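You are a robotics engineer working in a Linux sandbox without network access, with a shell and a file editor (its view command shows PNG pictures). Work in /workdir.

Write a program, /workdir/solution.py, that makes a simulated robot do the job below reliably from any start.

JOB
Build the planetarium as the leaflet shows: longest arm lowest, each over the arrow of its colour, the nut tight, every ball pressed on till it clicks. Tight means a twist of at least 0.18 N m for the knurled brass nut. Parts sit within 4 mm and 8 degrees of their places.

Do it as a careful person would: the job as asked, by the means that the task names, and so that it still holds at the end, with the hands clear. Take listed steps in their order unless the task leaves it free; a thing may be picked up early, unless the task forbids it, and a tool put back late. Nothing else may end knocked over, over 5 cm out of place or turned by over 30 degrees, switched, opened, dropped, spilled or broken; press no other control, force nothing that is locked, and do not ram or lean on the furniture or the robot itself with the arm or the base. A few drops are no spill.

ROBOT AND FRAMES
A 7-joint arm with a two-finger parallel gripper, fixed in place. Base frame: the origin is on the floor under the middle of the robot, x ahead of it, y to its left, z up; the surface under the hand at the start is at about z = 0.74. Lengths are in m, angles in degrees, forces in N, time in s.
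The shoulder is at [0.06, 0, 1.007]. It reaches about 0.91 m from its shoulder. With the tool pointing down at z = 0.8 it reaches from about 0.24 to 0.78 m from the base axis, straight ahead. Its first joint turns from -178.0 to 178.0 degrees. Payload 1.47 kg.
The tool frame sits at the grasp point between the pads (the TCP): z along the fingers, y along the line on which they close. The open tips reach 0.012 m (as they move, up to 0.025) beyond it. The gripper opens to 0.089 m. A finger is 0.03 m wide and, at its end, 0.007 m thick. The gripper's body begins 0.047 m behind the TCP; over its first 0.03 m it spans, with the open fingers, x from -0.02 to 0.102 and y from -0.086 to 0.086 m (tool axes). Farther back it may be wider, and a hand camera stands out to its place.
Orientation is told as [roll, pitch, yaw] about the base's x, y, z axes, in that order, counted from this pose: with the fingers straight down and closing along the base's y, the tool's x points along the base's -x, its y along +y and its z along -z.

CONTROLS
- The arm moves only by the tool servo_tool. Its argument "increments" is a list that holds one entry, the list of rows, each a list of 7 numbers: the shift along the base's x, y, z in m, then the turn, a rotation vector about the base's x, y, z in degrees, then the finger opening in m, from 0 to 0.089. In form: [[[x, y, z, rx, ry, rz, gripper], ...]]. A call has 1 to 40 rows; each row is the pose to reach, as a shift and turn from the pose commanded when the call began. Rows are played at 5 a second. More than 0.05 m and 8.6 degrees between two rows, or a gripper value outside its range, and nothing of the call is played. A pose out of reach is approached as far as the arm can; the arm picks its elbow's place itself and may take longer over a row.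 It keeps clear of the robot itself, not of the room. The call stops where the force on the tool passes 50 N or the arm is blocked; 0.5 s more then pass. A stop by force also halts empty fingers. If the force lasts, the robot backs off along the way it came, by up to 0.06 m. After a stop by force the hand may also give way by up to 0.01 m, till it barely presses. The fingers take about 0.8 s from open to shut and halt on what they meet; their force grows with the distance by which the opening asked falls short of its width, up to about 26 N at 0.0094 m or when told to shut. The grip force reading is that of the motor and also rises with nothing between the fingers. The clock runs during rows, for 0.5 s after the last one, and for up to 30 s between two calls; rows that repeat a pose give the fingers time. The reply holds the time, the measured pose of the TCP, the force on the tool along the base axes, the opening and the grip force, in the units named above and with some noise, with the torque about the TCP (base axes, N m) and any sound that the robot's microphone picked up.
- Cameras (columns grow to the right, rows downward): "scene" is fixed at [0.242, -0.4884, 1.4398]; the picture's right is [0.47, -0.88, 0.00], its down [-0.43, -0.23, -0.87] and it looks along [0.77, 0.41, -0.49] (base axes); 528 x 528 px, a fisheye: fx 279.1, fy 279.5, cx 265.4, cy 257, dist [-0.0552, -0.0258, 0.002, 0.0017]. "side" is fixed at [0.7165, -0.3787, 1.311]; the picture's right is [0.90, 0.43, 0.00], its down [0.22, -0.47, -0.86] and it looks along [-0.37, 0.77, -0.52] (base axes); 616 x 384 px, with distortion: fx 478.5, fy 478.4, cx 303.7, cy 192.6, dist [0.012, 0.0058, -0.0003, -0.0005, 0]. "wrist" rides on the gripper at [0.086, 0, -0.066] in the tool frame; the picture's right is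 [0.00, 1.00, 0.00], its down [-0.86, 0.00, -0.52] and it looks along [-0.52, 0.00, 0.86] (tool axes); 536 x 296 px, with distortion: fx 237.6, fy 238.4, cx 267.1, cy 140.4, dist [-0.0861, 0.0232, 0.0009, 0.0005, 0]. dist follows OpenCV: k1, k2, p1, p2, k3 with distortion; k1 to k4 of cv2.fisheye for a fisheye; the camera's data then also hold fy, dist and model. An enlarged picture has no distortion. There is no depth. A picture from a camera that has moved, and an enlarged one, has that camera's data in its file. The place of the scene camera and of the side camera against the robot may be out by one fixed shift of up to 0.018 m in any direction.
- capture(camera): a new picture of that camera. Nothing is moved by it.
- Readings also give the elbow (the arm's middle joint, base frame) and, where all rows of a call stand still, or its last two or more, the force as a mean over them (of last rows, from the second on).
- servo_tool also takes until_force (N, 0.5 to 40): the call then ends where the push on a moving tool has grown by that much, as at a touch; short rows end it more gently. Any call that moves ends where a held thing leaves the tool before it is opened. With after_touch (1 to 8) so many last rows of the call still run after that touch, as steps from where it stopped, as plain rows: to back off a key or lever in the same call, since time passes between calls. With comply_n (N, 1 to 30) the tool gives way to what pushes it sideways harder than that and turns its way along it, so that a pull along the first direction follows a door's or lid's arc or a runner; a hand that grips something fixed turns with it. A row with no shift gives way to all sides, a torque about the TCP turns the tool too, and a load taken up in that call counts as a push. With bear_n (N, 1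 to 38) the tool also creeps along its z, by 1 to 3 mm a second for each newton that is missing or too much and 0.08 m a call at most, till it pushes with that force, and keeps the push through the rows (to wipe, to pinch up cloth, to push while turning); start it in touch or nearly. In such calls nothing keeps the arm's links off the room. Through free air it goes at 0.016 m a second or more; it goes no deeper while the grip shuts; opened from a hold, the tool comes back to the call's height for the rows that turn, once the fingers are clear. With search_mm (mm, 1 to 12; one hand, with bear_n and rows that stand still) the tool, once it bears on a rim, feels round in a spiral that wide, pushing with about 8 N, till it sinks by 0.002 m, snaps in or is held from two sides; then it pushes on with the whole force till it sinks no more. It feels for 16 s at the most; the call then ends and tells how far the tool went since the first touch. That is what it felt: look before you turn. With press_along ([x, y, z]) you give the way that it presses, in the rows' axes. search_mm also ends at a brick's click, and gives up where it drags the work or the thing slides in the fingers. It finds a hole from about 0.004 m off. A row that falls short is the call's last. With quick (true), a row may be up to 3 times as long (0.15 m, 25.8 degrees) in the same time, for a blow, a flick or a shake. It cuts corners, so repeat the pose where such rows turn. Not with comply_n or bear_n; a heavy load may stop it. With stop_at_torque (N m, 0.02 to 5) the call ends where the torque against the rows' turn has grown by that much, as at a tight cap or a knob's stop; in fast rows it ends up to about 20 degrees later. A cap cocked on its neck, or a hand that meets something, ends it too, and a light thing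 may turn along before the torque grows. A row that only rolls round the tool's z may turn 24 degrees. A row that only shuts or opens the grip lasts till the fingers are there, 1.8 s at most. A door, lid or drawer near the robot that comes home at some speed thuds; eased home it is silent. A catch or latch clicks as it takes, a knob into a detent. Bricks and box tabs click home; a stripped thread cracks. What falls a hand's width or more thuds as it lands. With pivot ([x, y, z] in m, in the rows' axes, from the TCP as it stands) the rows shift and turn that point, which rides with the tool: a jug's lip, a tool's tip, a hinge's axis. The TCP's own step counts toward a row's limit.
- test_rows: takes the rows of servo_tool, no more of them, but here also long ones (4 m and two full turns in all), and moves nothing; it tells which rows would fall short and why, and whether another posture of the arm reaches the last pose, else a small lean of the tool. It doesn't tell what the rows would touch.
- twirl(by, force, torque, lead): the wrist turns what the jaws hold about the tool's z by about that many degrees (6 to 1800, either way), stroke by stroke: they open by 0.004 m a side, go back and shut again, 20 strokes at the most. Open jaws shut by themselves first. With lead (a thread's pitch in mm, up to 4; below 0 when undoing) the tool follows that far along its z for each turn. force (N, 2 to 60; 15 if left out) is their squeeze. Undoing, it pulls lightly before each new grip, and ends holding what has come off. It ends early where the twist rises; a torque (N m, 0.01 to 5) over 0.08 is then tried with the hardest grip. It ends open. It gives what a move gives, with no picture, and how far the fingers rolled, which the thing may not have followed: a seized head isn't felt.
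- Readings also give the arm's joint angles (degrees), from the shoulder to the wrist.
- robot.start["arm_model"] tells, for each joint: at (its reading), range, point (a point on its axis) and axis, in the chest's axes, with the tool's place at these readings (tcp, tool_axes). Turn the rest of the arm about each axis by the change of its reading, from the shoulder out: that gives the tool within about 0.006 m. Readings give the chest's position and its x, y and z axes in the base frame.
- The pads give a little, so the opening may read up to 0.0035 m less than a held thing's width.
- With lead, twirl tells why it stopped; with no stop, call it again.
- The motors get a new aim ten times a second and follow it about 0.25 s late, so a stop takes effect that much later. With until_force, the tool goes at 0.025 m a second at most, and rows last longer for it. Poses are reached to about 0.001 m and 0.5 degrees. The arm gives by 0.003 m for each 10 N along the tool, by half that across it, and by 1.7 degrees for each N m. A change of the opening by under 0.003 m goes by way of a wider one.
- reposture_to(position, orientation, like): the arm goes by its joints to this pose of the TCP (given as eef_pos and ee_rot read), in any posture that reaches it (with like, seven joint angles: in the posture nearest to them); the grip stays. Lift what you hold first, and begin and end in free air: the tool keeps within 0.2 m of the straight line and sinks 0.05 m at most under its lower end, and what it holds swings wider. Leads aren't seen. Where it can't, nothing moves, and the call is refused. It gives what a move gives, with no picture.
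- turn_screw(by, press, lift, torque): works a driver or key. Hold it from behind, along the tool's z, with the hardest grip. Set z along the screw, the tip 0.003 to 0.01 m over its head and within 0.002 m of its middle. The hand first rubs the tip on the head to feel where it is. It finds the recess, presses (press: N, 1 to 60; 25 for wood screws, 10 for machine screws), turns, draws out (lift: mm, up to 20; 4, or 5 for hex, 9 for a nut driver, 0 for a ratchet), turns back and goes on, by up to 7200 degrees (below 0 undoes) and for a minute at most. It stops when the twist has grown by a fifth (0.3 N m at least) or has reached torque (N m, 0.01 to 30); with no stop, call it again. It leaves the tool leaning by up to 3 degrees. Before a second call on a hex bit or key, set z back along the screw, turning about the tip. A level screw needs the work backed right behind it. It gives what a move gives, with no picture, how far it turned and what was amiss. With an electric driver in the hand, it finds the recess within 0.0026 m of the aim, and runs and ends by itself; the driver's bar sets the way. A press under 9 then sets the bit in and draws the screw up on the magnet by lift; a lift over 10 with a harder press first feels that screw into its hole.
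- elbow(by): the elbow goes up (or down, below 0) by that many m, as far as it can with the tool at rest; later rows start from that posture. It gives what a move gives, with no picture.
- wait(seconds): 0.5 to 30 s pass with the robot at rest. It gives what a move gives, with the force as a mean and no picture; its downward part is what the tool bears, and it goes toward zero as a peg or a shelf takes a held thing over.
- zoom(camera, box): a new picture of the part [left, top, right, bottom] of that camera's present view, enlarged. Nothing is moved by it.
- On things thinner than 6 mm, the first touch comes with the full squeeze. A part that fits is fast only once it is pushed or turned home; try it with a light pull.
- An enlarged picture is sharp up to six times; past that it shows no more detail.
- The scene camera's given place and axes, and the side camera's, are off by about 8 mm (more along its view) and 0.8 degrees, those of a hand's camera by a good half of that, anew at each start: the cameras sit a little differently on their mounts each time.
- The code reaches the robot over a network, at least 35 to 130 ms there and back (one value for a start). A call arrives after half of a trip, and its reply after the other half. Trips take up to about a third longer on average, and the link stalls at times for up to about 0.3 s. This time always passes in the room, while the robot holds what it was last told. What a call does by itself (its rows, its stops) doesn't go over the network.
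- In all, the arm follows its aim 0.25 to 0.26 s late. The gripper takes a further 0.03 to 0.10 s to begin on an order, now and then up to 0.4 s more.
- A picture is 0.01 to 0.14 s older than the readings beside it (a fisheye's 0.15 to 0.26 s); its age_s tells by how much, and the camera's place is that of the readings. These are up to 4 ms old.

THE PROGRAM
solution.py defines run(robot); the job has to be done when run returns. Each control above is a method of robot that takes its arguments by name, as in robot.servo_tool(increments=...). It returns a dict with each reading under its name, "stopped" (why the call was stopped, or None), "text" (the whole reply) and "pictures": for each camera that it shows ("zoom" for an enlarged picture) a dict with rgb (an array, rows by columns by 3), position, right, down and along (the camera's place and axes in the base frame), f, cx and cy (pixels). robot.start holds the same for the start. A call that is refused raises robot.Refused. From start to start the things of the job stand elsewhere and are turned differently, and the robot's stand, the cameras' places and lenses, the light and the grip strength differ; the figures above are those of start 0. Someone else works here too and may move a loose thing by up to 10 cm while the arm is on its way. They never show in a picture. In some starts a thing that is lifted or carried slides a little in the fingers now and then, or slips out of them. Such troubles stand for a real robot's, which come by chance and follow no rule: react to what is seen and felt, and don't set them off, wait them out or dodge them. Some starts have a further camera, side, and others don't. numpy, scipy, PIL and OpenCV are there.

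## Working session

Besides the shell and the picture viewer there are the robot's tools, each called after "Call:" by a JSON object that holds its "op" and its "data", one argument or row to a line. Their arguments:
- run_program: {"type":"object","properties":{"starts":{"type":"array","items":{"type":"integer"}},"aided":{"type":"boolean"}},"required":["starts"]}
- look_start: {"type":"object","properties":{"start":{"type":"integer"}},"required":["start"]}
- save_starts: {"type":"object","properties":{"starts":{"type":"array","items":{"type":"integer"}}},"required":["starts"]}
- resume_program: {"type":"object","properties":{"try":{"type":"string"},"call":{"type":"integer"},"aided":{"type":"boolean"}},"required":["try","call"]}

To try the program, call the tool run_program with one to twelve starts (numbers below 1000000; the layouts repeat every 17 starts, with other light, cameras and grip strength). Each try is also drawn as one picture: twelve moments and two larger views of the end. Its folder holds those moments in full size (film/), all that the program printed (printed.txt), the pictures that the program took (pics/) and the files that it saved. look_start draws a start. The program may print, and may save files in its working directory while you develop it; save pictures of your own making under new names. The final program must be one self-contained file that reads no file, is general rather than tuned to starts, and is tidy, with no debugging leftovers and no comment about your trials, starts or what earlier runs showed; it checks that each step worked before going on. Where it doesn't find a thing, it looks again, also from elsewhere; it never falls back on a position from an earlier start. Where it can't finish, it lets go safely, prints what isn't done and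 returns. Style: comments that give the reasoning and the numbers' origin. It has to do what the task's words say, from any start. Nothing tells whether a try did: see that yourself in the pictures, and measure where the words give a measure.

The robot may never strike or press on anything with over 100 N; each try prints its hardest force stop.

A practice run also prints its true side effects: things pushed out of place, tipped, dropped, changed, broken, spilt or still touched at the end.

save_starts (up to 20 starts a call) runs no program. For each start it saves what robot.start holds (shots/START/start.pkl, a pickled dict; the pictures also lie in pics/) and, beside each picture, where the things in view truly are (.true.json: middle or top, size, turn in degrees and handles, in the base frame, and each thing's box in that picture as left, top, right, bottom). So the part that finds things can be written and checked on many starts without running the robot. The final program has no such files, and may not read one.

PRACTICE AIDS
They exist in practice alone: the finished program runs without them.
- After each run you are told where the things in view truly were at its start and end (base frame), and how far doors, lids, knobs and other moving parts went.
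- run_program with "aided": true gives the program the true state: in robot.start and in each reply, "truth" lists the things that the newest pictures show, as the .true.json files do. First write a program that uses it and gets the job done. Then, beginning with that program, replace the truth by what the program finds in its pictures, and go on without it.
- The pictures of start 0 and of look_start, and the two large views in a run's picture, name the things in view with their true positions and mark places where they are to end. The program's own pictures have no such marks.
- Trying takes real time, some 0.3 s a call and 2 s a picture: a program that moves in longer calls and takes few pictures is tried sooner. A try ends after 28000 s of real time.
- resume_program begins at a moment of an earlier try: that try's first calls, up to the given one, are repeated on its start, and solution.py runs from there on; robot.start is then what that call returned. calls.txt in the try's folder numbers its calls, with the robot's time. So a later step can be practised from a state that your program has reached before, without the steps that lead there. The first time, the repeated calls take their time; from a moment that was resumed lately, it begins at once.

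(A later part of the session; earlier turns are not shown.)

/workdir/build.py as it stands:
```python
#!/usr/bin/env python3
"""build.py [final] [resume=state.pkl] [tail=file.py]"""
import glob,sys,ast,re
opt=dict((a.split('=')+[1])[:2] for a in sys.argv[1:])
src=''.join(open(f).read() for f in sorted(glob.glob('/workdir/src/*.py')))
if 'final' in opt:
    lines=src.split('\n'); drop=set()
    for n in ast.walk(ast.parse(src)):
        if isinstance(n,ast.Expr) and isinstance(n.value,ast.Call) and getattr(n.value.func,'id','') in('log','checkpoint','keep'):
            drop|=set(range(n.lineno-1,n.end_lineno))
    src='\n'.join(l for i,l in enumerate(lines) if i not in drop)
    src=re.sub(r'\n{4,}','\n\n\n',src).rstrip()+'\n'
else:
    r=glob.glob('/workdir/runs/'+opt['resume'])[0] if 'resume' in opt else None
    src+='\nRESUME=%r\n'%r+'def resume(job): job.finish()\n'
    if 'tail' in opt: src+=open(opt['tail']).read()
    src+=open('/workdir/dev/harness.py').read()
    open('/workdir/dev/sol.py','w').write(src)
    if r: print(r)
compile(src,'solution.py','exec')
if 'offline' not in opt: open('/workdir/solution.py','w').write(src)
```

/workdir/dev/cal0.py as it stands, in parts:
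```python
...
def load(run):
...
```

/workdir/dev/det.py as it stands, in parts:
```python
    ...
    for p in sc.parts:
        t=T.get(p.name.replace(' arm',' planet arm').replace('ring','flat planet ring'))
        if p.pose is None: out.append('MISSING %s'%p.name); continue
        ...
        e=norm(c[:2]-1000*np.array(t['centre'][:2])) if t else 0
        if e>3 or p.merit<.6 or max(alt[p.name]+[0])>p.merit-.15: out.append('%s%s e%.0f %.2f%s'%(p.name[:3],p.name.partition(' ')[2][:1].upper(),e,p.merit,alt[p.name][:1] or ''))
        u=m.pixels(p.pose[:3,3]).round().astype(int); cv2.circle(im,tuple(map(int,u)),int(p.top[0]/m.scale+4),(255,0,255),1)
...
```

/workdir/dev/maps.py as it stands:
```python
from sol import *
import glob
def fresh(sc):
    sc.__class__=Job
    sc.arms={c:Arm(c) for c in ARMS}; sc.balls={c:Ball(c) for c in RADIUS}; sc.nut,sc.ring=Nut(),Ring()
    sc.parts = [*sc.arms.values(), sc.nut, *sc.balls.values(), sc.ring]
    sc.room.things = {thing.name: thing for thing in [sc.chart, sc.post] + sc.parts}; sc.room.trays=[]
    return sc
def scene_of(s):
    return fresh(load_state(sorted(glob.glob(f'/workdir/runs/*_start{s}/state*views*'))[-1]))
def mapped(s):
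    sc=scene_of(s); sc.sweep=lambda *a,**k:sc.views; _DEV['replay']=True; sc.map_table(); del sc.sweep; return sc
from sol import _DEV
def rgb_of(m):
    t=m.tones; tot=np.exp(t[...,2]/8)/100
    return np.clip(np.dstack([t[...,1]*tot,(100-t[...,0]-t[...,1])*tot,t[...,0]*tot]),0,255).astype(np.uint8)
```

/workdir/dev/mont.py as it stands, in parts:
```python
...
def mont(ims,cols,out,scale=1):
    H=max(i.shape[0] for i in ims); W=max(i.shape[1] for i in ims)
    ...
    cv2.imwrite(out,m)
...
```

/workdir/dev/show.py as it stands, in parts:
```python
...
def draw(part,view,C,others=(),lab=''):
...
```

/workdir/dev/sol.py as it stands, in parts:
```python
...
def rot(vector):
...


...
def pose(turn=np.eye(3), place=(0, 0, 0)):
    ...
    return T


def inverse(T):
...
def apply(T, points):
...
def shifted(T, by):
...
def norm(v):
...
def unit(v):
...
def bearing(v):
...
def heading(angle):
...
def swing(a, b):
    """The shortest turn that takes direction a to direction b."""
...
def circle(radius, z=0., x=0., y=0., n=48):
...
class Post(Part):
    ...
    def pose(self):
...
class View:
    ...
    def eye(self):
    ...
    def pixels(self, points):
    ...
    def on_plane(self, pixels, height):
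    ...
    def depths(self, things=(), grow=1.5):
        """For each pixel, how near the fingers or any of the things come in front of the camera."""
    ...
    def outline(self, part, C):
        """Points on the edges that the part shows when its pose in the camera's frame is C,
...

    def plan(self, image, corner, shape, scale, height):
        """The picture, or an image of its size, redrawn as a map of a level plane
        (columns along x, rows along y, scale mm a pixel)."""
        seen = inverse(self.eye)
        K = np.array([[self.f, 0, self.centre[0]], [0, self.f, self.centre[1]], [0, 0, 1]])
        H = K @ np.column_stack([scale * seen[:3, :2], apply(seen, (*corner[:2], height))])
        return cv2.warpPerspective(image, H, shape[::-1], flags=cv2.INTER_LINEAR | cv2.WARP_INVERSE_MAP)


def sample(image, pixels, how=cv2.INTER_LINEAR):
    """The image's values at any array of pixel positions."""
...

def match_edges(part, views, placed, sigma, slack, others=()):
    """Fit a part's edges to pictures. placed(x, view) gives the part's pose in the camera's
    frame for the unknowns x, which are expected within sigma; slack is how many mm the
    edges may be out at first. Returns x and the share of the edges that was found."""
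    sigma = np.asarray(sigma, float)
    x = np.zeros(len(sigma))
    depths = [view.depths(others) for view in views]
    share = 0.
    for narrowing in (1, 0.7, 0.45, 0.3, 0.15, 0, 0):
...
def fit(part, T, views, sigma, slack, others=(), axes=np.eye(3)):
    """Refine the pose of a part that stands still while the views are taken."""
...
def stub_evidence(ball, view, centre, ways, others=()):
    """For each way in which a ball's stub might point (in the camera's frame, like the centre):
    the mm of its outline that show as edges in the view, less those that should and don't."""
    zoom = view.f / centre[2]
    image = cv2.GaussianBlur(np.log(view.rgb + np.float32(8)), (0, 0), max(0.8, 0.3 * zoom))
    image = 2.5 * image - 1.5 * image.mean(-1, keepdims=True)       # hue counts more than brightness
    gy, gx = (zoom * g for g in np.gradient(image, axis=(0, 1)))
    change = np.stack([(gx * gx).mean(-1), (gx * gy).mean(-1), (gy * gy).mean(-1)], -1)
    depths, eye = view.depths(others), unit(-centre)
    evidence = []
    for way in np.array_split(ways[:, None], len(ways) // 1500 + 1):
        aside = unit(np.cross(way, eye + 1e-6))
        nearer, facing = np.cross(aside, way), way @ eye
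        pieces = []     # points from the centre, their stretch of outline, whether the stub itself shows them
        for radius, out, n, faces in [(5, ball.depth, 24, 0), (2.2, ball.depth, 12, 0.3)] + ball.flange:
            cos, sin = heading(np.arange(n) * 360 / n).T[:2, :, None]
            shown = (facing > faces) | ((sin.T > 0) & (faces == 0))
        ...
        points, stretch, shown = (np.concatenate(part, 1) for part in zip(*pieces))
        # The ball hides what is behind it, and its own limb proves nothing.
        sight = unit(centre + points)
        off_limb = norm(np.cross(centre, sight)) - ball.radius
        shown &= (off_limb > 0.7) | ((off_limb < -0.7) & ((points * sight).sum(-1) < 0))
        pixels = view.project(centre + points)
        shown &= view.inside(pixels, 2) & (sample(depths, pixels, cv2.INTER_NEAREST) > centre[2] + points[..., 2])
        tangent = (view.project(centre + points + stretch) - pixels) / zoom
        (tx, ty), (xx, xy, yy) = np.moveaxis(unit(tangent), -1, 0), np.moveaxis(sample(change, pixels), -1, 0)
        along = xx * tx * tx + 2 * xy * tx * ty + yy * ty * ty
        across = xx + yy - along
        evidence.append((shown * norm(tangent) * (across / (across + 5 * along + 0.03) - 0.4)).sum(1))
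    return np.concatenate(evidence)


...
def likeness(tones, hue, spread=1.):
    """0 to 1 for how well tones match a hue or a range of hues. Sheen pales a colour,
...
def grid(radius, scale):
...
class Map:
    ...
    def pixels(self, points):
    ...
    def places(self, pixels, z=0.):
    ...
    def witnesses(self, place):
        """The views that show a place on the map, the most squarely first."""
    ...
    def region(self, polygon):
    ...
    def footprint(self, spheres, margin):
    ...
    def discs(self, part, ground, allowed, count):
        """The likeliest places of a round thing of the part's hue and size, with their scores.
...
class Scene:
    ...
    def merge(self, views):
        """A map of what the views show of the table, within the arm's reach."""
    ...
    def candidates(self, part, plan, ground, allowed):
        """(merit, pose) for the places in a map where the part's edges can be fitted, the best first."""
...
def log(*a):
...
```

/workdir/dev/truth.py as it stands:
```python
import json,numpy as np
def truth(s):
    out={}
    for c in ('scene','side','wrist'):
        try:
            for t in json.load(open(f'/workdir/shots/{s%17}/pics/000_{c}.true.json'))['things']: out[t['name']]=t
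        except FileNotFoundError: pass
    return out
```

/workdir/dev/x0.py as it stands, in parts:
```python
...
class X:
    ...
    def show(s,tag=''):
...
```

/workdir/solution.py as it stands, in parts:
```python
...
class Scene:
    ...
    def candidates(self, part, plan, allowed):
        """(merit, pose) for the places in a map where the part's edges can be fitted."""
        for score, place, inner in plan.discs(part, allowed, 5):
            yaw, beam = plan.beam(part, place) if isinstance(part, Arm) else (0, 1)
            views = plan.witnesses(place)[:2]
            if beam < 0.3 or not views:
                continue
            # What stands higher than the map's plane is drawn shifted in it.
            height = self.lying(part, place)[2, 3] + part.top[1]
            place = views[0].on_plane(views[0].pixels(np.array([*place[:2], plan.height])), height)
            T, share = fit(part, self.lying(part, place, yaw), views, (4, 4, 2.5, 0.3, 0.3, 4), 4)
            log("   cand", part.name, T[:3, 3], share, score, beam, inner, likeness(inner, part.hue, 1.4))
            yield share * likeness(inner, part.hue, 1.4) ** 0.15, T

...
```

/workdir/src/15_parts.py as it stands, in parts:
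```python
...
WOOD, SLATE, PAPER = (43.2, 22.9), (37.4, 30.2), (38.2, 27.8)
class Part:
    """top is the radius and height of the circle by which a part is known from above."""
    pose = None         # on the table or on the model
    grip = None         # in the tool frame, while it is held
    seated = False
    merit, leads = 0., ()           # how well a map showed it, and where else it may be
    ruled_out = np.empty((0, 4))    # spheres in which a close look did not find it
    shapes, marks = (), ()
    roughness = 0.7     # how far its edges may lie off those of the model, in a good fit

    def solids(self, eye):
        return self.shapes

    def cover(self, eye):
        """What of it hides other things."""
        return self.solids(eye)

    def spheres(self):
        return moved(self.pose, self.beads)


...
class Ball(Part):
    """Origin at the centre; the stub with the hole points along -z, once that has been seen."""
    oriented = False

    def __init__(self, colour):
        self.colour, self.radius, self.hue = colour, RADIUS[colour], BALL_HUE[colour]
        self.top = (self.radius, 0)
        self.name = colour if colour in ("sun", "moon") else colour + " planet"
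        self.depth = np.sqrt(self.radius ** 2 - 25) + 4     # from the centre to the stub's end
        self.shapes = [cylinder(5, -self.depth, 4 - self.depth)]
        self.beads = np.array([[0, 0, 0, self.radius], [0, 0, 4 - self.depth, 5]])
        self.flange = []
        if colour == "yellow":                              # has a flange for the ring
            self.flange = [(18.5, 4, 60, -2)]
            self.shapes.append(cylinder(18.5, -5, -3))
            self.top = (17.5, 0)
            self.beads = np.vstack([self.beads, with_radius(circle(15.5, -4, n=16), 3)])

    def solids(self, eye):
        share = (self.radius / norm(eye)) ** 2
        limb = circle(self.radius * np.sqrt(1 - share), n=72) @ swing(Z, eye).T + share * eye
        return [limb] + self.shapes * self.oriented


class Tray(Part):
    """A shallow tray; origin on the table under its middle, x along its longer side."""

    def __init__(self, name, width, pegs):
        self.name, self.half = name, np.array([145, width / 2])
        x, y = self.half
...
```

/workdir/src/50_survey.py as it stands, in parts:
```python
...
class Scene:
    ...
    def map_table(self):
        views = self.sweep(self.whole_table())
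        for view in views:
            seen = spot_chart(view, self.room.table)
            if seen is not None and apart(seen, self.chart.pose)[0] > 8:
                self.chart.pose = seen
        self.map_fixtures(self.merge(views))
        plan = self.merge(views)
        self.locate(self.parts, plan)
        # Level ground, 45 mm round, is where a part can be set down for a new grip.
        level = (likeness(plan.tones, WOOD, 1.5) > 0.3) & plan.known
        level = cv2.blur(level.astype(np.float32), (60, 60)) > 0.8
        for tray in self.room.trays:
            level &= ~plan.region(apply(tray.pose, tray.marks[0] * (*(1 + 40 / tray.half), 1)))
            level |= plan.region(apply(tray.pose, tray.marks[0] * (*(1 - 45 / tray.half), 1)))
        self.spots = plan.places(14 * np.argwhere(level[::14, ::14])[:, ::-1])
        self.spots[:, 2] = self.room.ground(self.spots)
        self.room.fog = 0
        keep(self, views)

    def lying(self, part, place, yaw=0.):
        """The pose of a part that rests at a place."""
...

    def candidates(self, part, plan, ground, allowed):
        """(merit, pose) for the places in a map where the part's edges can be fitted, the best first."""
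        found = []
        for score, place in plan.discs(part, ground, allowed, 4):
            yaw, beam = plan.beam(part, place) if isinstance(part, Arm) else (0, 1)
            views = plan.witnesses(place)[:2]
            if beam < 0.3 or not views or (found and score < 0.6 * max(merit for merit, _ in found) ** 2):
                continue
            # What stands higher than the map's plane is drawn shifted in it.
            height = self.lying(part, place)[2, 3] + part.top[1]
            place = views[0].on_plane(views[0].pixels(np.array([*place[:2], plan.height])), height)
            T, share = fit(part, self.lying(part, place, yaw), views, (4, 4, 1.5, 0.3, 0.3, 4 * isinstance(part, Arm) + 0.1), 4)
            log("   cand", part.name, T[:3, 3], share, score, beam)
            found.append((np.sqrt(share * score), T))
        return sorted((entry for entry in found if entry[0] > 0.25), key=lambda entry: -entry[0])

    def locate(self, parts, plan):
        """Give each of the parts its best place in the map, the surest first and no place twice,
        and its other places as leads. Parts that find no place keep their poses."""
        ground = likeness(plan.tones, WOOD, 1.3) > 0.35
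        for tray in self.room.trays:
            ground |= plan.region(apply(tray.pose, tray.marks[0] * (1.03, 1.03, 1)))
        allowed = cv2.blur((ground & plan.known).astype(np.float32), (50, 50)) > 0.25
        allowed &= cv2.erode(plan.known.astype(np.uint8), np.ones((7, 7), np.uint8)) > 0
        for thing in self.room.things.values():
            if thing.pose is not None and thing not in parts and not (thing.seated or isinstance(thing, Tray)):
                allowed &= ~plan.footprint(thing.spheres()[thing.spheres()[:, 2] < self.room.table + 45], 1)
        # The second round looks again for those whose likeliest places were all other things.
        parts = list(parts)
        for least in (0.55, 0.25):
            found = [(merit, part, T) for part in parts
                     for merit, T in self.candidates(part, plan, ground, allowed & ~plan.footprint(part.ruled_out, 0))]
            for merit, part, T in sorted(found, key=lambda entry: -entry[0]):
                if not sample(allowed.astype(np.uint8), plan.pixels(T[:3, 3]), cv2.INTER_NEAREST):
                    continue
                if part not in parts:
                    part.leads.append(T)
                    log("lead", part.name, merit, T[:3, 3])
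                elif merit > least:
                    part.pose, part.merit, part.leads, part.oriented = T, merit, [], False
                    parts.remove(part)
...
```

```bash
cd /workdir/dev && cat > t.py <<'EOF'
from maps import *
from mont import mont
import sol,sys
sol.log=lambda *a:None
ims=[]
for s,c in ((24,(197,764)),(22,(-32,522)),(21,(500,37)),(18,None),(24,(529,109)),(22,(254,386))):
    sc=mapped(s); m=sc.merge(sc.views)
    if c is None: c=sc.balls['orange'].pose[:2,3]
    v=m.witnesses(np.array(c))[0]; u=v.pixels(np.array([*c,751.])).astype(int)
    im=cv2.getRectSubPix(v.rgb,(130,130),tuple(map(float,u)))[...,::-1]; ims.append(cv2.resize(im,None,fx=2.5,fy=2.5,interpolation=cv2.INTER_CUBIC))
mont(ims,3,'../v/a.png')
EOF
python3 t.py
```

```text
(no output)
```

View /workdir/v/a.png

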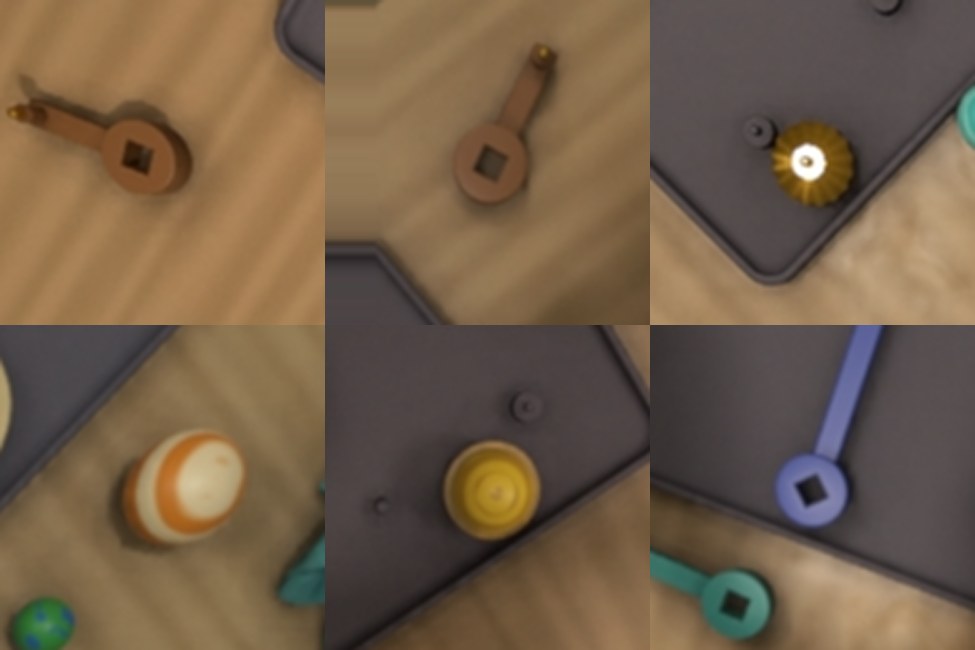

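```bash
cd /workdir/dev && cat > t.py <<'EOF'
from maps import *
from mont import mont
import sol,sys,show
sol.log=lambda *a:None
show.FILT=lambda p:False
_fit=sol.fit
ims=[]
for s,name,c in ((24,'brown arm',(197,764)),(18,'orange planet',None),(21,'nut',(500,37))):
    sol.fit=_fit; sc=mapped(s); m=sc.merge(sc.views); p=sc.room.things[name]
    if c is None: c=p.pose[:2,3]
    def f(part,T,views,*a,**k):
        T2,sh=_fit(part,T,views,*a,**k)
        if norm(T[:2,3]-c)<15:
            print(name,T[:3,3],bearing(T[:3,0]),T2[:3,3],bearing(T2[:3,0]),sh)
            for v,TT in ((views[0],T),(views[0],T2),(views[-1],T2)):
                im=show.draw(part,v,inverse(v.eye)@TT); u=v.pixels(np.array([*c,751.]))
                ims.append(cv2.resize(cv2.getRectSubPix(im,(110,110),tuple(map(float,u))),None,fx=2.5,fy=2.5,interpolation=cv2.INTER_NEAREST))
        return T2,sh
    sol.fit=f; n=len(ims); sc.candidates(p,m,np.ones(m.known.shape,bool),m.known); del ims[n+3:]
mont(ims,3,'../v/a.png')
EOF
python3 t.py
```

```text
brown arm [198.99 764.62 740.43] 59.99999999999999 [196.65 764.37 740.34] 60.04875796762336 0.3333333333333333
orange planet [807.93  46.87 760.69] 0.0 [807.93  47.22 760.45] -9.119802038813237e-06 0.41304347826086957
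nut [500.56  36.3  746.  ] 0.0 [500.25  36.89 746.56] -2.1587406007038853e-05 0.9253731343283582
```

View /workdir/v/a.png

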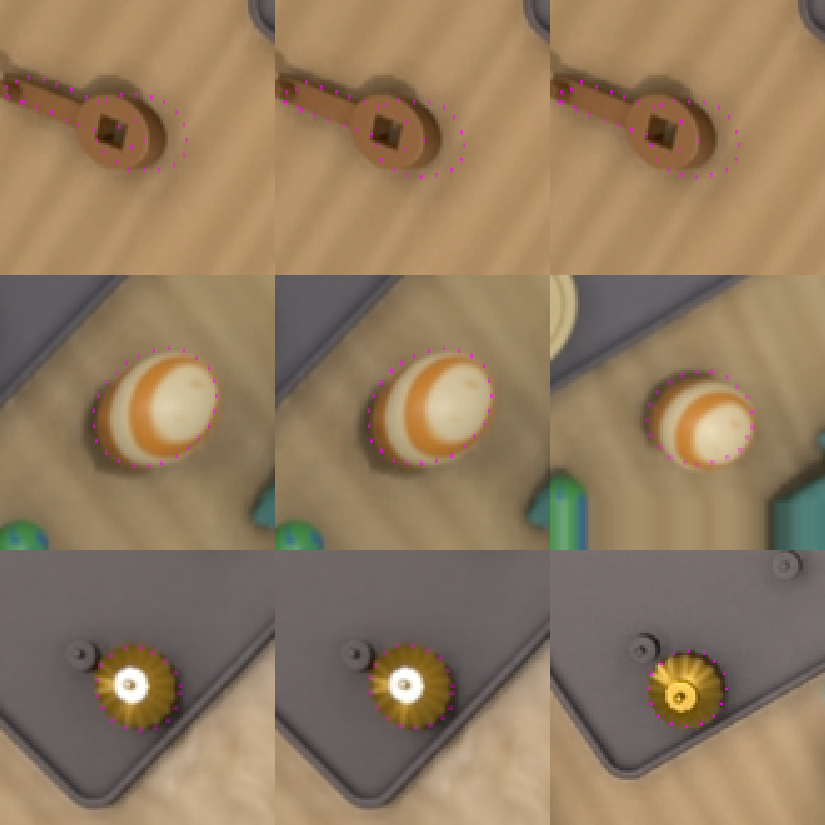

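```bash
cd /workdir && python3 - <<'EOF'
p='src/40_camera.py'; s=open(p).read()
s=s.replace('''    def plan(self, image, corner''','''    def gradients(self, blur):
        """The squares xx, xy and yy of the picture's relative change per pixel, hue counting most."""
        image = cv2.GaussianBlur(np.log(self.rgb + np.float32(8)), (0, 0), blur)
        gy, gx = np.gradient(2.5 * image - 1.5 * image.mean(-1, keepdims=True), axis=(0, 1))
        return np.stack([(gx * gx).mean(-1), (gx * gy).mean(-1), (gy * gy).mean(-1)], -1)

    def plan(self, image, corner''')
s=s.replace('''def match_edges(''','''def edge_strength(gradients, pixels, normals, faint):
    """0 to 1 for how clearly an edge with that normal runs through each pixel."""
    (nx, ny), (xx, xy, yy) = np.moveaxis(normals, -1, 0), np.moveaxis(sample(gradients, pixels), -1, 0)
    across = xx * nx * nx + 2 * xy * nx * ny + yy * ny * ny
    return across / (across + 5 * (xx + yy - across) + faint ** 2)


def snap(part, T, view, reach):
    """The pose, shifted on the level by up to reach mm (an arm's end swings by half that),
    at which the part's outline lies best on the edges in a view."""
    points, normals = view.outline(part, inverse(view.eye) @ T)
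    if len(points) < 8:
        return T
    thin = len(points) // 120 + 1
    gradients = view.gradients(max(0.8, 0.7 * view.f / norm(T[:3, 3] - view.eye[:3, 3])))
    shifts = np.pad(grid(reach, 1.).reshape(-1, 2), ((0, 0), (0, 1)))
    best = (-1, T)
    for turn in np.degrees(np.linspace(-1, 1, 7) * reach / 2 / part.length) if isinstance(part, Arm) else [0]:
        turned = pose(rot(turn * Z) @ T[:3, :3], T[:3, 3])
        pixels = view.pixels(apply(turned, points[::thin]) + shifts[:, None])
        score = edge_strength(gradients, pixels, normals[::thin], 0.03).mean(1) - 0.05 * norm(shifts) / reach
        if score.max() > best[0]:
            best = score.max(), shifted(turned, shifts[score.argmax()])
    return best[1]


def match_edges(''')
old=s[s.index("    image = cv2.GaussianBlur(np.log(view.rgb + np.float32(8)), (0, 0), max(0.8, 0.3 * zoom))"):s.index("    depths, eye = view.depths(others)")]
s=s.replace(old,"    gradients = view.gradients(max(0.8, 0.3 * zoom))\n")
old=s[s.index("        (tx, ty), (xx, xy, yy) = np.moveaxis(unit(tangent)"):s.index("    return np.concatenate(evidence)")]
s=s.replace(old,'''        strength = edge_strength(gradients, pixels, unit(tangent)[..., ::-1] * (1, -1), 0.17 / zoom)
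        evidence.append((shown * norm(tangent) * (strength - 0.4)).sum(1))
''')
open(p,'w').write(s)
p='src/50_survey.py'; s=open(p).read()
s=s.replace('''            T, share = fit(part, self.lying(part, place, yaw), views, (4, 4, 1.5, 0.3, 0.3, 4 * isinstance(part, Arm) + 0.1), 4)
''','''            T = snap(part, self.lying(part, place, yaw), views[0], 0.4 * part.top[0] + 4)
            T, share = fit(part, T, views, (4, 4, 1.5, 0.3, 0.3, 4 * isinstance(part, Arm) + 0.1), 2)
''')
s=s.replace("if beam < 0.3 or not views or (found and score < 0.6 * max(merit for merit, _ in found) ** 2):","if beam < 0.3 or not views:")
open(p,'w').write(s)
EOF
python3 build.py offline && cd dev && cat > t.py <<'EOF'
from maps import *
from truth import truth
import sol,sys,pickle
L=[]; sol.log=lambda *a:L.append(a)
out=[]
for s in map(int,sys.argv[2:]):
    L.clear(); sc=mapped(s); T=truth(s)
    for a in L:
        if isinstance(a[0],str) and 'cand' in a[0]:
            p=sc.room.things[a[1]]; t=T.get(p.name.replace(' arm',' planet arm').replace('ring','flat planet ring'))
            out.append((s,a[1],a[2],*a[3:],None if t is None else 1000*np.array(t['centre'][:2]),None if p.pose is None else p.pose[:3,3]))
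pickle.dump(out,open(sys.argv[1],'wb'))
EOF
(python3 t.py /tmp/c1.pkl 17 18 19 20 21 & python3 t.py /tmp/c2.pkl 22 23 24 25 27; wait); (python3 det.py 17 18 19 20 21 > /tmp/a.txt & python3 det.py 22 23 24 25 27 > /tmp/b.txt; wait; cat /tmp/a.txt /tmp/b.txt)
cat > t2.py <<'EOF'
import pickle,numpy as np,collections
C=pickle.load(open('/tmp/c1.pkl','rb'))+pickle.load(open('/tmp/c2.pkl','rb'))
tr=collections.defaultdict(list); fa=collections.defaultdict(list); seen=set()
for s,n,p,sh,sc,b,t,q in C:
    k=(s,n,*np.round(p[:2]/6))
    if k in seen: continue
    seen.add(k)
    ok=q is not None and np.linalg.norm(p[:2]-q[:2])<4
    other=any(s2==s and n2!=n and q2 is not None and np.linalg.norm(p[:2]-q2[:2])<22 for s2,n2,_,_,_,_,_,q2 in C)
    (tr if ok else fa)[n].append((round(sh,2),round(float(sc),2),'o' if other and not ok else ''))
f=lambda l:' '.join('%d/%d%s'%(100*a,100*b,c) for a,b,c in l)
for n in tr: print('%-13s'%n,f(sorted(tr[n],key=lambda x:x[0]*x[1]**.3)[:3]),' | ',f(sorted(fa[n],key=lambda x:-x[0]*x[1]**.3)[:5]))
EOF
python3 t2.py
```

```text
17 25s    oraA e378 0.45[0.32] | broA e406 0.71[0.69] | oraP e2 0.58 | whiP e0 0.54[0.3]
18 26s    oraP e2 0.40[0.27]
19 20s    oraA e0 0.53 | broA e0 0.66[0.64] | moo e0 0.59[0.58]
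20 21s    oraP e2 0.53[0.37] | moo e0 0.61[0.59]
21 23s    nut e0 0.25 | oraP e1 0.56
22 26s    bluA e1 0.55 | broA e1 0.41 | oraP e1 0.56 | moo e0 0.56[0.49]
23 24s    oraP e1 0.52 | moo e0 0.60[0.57]
24 22s    oraP e4 0.41[0.35] | yelP e1 0.54 | whiP e0 0.58[0.54] | moo e0 0.61[0.58]
25 23s    oraP e2 0.53[0.34]
27 22s    whiP e0 0.51[0.36]
blue arm      79/39 72/84 91/62  |  
teal arm      69/78 75/68 74/76  |  45/28 40/27 36/30 33/36 32/35
yellow arm    76/66 94/44 93/50  |  60/24 57/26o 45/28 36/26
orange arm    56/36 88/31 72/71  |  98/41o 56/53o 69/24o 50/38o 50/35o
red arm       94/63 90/82 97/80  |  37/28 35/33
green arm     95/60 94/71 96/68  |  38/24 36/21 34/23 32/23 25/32
white arm     71/62 72/62 76/56  |  45/26 42/19 38/25 35/27 33/28
brown arm     81/21 85/47 86/50  |  93/51o 87/59o 87/41o 81/52o 79/52o
nut           39/16 98/57 97/65  |  94/61o 76/67o 74/69o 71/76o 66/61o
sun           83/78 95/79 94/84  |  
orange planet 42/38 42/39 52/51  |  78/39o 68/41o 71/30o 68/31o 53/34o
yellow planet 32/88 46/86 56/80  |  79/38o 73/42o 56/57o 65/30o 57/43o
teal planet   89/89 93/86 98/87  |  87/68o 86/67o 86/66o 87/63o 81/68o
blue planet   90/91 91/93 95/94  |  77/73o 72/70o 73/45o 56/62o 55/64o
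green planet  90/76 92/74 94/74  |  60/82o 66/50o 59/71o 56/78o 56/77o
white planet  54/54 59/45 78/43  |  56/53o 57/38o 50/45o 51/38o 48/42o
red planet    83/89 86/94 88/93  |  61/61o 59/63o 59/60 56/60o 56/55o
brown planet  86/73 91/77 92/77  |  63/45 56/50o 56/50 51/57o 50/53o
moon          53/66 60/53 56/66  |  67/68 65/52 67/42 59/57 56/62
ring          100/55 100/67 100/68  |  28/33 28/22 24/35 26/23 25/25o
```

```bash
cd /workdir && python3 - <<'EOF'
p='src/50_survey.py'; s=open(p).read()
old=s[s.index("        # Level ground, 45 mm round"):s.index("        self.room.fog = 0")]
new='''        # A part can be set down for a new grip on bare wood or well inside a tray. The floor
        # has the wood's hue too, so only what lies between things on the table counts.
        standing = [thing.spheres()[:, :2] for thing in self.room.things.values()
                    if thing.pose is not None and (thing not in self.parts or thing.merit > 0.5)]
        standing += [apply(tray.pose, tray.marks[0])[:, :2] for tray in self.room.trays]
        level = plan.region(cv2.convexHull(np.vstack(standing).astype(np.float32))[:, 0])
        level &= (likeness(plan.tones, WOOD, 1.5) > 0.3) & plan.known
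        level = cv2.blur(level.astype(np.float32), (50, 50)) > 0.8
        for tray in self.room.trays:
            level &= ~plan.region(apply(tray.pose, tray.marks[0] * (*(1 + 35 / tray.half), 1)))
            level |= plan.region(apply(tray.pose, tray.marks[0] * (*(1 - 40 / tray.half), 1)))
        self.spots = plan.places(14 * np.argwhere(level[::14, ::14])[:, ::-1])
        self.spots[:, 2] = self.room.ground(self.spots)
'''
s=s.replace(old,new)
old=s[s.index("    def candidates(self"):]
new='''    def candidates(self, part, plan, ground, allowed):
        """(merit, pose) for the places in a map where the part's edges can be fitted."""
        found = []
        for score, place in plan.discs(part, ground, allowed, 4):
            yaw, beam = plan.beam(part, place) if isinstance(part, Arm) else (0, 1)
            views = plan.witnesses(place)[:2]
            if beam < 0.3 or not views or any(merit > 1.15 * score ** 0.4 for merit, _ in found):
                continue
            # What stands higher than the map's plane is drawn shifted in it.
            height = self.lying(part, place)[2, 3] + part.top[1]
            place = views[0].on_plane(views[0].pixels(np.array([*place[:2], plan.height])), height)
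            T = snap(part, self.lying(part, place, yaw), views[0], 0.4 * part.top[0] + 4)
            T, share = fit(part, T, views, (4, 4, 1.5, 0.3, 0.3, 4 * isinstance(part, Arm) + 0.1), 2)
            log("   cand", part.name, T[:3, 3], share, score, beam)
            found.append((share * score ** 0.4, T))
        return found

    def locate(self, parts, plan, thresholds=(0.5, 0.2)):
        """Give each of the parts its best place in the map, no place twice, and its other
        places as leads. Returns the parts that found no place; they keep their poses."""
        ground = likeness(plan.tones, WOOD, 1.3) > 0.35
        for tray in self.room.trays:
            ground |= plan.region(apply(tray.pose, tray.marks[0] * (1.03, 1.03, 1)))
        allowed = cv2.blur((ground & plan.known).astype(np.float32), (50, 50)) > 0.25
        allowed &= cv2.erode(plan.known.astype(np.uint8), np.ones((7, 7), np.uint8)) > 0
        pegs = np.vstack([np.empty((0, 4))] + [tray.spheres() for tray in self.room.trays])
        for thing in self.room.things.values():
            if thing.pose is not None and thing.merit > 0.4 and not (thing in parts or thing in self.room.trays):
                allowed &= ~plan.footprint(thing.spheres()[thing.spheres()[:, 2] < self.room.table + 30], 1)
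        # The second round looks again for those whose likeliest places were all other things.
        parts = list(parts)
        for least in thresholds:
            found = []
            for part in parts:
                part.oriented = False
                barred = part.ruled_out if isinstance(part, Ring) else np.vstack([part.ruled_out, pegs])
                found += [(merit, part, T) for merit, T in
                          self.candidates(part, plan, ground, allowed & ~plan.footprint(barred, 0)) if merit > 0.2]
            # A short arm's outline fits much of a long one, so the long ones choose first.
            for merit, part, T in sorted(found, key=lambda entry: (-entry[1].length, -entry[0])):
                if not sample(allowed.astype(np.uint8), plan.pixels(T[:3, 3]), cv2.INTER_NEAREST):
                    continue
                if part not in parts:
                    part.leads.append(T)
                    log("lead", part.name, merit, T[:3, 3])
                elif merit > least:
                    part.pose, part.merit, part.leads = T, merit, []
                    parts.remove(part)
                    log("found", part.name, T[:3, 3], bearing(T[:3, 0]), merit)
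                    if merit > 0.4:
                        allowed &= ~plan.footprint(part.spheres(), 3)
        return parts
'''
s=s.replace(old,new)
open(p,'w').write(s)
p='src/15_parts.py'; s=open(p).read()
s=s.replace('''    merit, leads = 0., ()           # how well a map showed it, and where else it may be''','''    oriented = False    # whether it has been seen which way a ball's stub points
    length = 0          # of an arm's beam
    merit, leads = 1., ()           # how surely it was seen, and where else it may be''')
s=s.replace('''once that has been seen."""
    oriented = False
''','''once that has been seen."""
''')
s=s.replace('''        share = (self.radius / norm(eye)) ** 2
        limb = circle(self.radius * np.sqrt(1 - share), n=72) @ swing(Z, eye).T + share * eye
        return [limb] + self.shapes * self.oriented
''','''        share = (self.radius / norm(eye)) ** 2
        limb = circle(self.radius * np.sqrt(1 - share), n=72) @ swing(Z, eye).T + share * eye
        return [limb] + self.shapes * self.oriented

    def height(self, tilt):
        """Of the centre, when the ball touches level ground with its stub so far from straight down."""
        cos, sin, _ = heading(tilt).T
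        rims = [(5, self.depth)] + [(radius, out) for radius, out, *_ in self.flange]
        return np.max([self.radius + 0 * cos] + [out * cos + radius * sin for radius, out in rims], 0)
''')
s=s.replace("            self.top = (17.5, 0)\n","            self.top, self.roughness = (17.5, 0), 1.5\n")
open(p,'w').write(s)
EOF
python3 build.py offline && cd dev && sed -i 's/p.merit<.6/p.merit<.45/' det.py && (python3 det.py 17 18 19 20 21 > /tmp/a.txt & python3 det.py 22 23 24 25 27 > /tmp/b.txt; wait; cat /tmp/a.txt /tmp/b.txt)
```

```text
17 20s    whiP e0 0.42
18 21s    oraP e2 0.29
19 15s    oraP e243 0.54[0.54] | yelP e243 0.24 | moo e0 0.47[0.45]
20 17s    moo e0 0.51[0.47]
21 21s    MISSING nut
22 25s    broA e1 0.43 | moo e0 0.47[0.37]
23 20s    oraP e1 0.40[0.3] | moo e0 0.51[0.45]
24 20s    oraP e268 0.47[0.29] | MISSING yellow planet | whiP e0 0.56[0.44] | moo e0 0.50[0.48]
25 19s    
27 20s    whiP e0 0.43[0.26]
```

```bash
cd /workdir && python3 - <<'EOF'
p='src/15_parts.py'; s=open(p).read()
s=s.replace("            self.top, self.roughness = (17.5, 0), 1.5\n","            self.top = (17.5, 0)\n")
s=s.replace("        return [limb] + self.shapes * self.oriented\n","        return [limb] + self.shapes * self.oriented\n")
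open(p,'w').write(s)
p='src/50_survey.py'; s=open(p).read()
s=s.replace("                part.oriented = False\n","                part.oriented = True        # most balls stand upright\n")
open(p,'w').write(s)
EOF
python3 build.py offline && cd dev && cat > t.py <<'EOF'
from maps import *
import sol,sys
L=[]; sol.log=lambda *a:L.append(a)
for s,names in ((21,('nut','moon')),(24,('yellow planet','orange planet')),(22,('yellow planet',))):
    L.clear(); sc=mapped(s); print(s)
    for a in L:
        if isinstance(a[0],str) and a[0].strip() in('cand','found') and a[1] in names: print('  ',a[0],a[1],a[2].round(),np.round(a[3:],2))
EOF
python3 t.py
```

```text
21
      cand nut [194. 361. 740.] [0.58 0.76 1.  ]
      cand nut [244. 588. 746.] [0.57 0.67 1.  ]
      cand nut [500.  37. 747.] [0.94 0.61 1.  ]
      cand moon [498.  37. 754.] [0.77 0.91 1.  ]
      cand moon [493. 340. 748.] [0.59 0.68 1.  ]
      cand moon [ 756. -225.  748.] [0.57 0.52 1.  ]
      cand moon [179. 683. 754.] [0.37 0.46 1.  ]
   found nut [500.  37. 747.] [-0.    0.77]
   found moon [493. 340. 748.] [0.   0.51]
24
      cand orange planet [529. 109. 767.] [0.68 0.41 1.  ]
      cand orange planet [678. 337. 761.] [0.42 0.39 1.  ]
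      cand orange planet [370.  98. 761.] [0.36 0.34 1.  ]
      cand orange planet [331. 170. 761.] [0.37 0.34 1.  ]
      cand yellow planet [529. 109. 766.] [0.82 0.88 1.  ]
      cand yellow planet [230. 262. 758.] [0.39 0.58 1.  ]
   found yellow planet [529. 109. 766.] [-0.    0.78]
      cand orange planet [678. 337. 761.] [0.42 0.39 1.  ]
      cand orange planet [369.  98. 761.] [0.34 0.35 1.  ]
      cand orange planet [335. 163. 761.] [0.34 0.31 1.  ]
      cand orange planet [ 965. -424.  761.] [0.25 0.26 1.  ]
   found orange planet [678. 337. 761.] [-0.    0.29]
22
      cand yellow planet [ 669. -102.  759.] [0.8  0.85 1.  ]
      cand yellow planet [418.  90. 758.] [0.4  0.43 1.  ]
      cand yellow planet [353. 478. 764.] [0.41 0.43 1.  ]
   found yellow planet [ 669. -102.  759.] [-0.    0.75]
```

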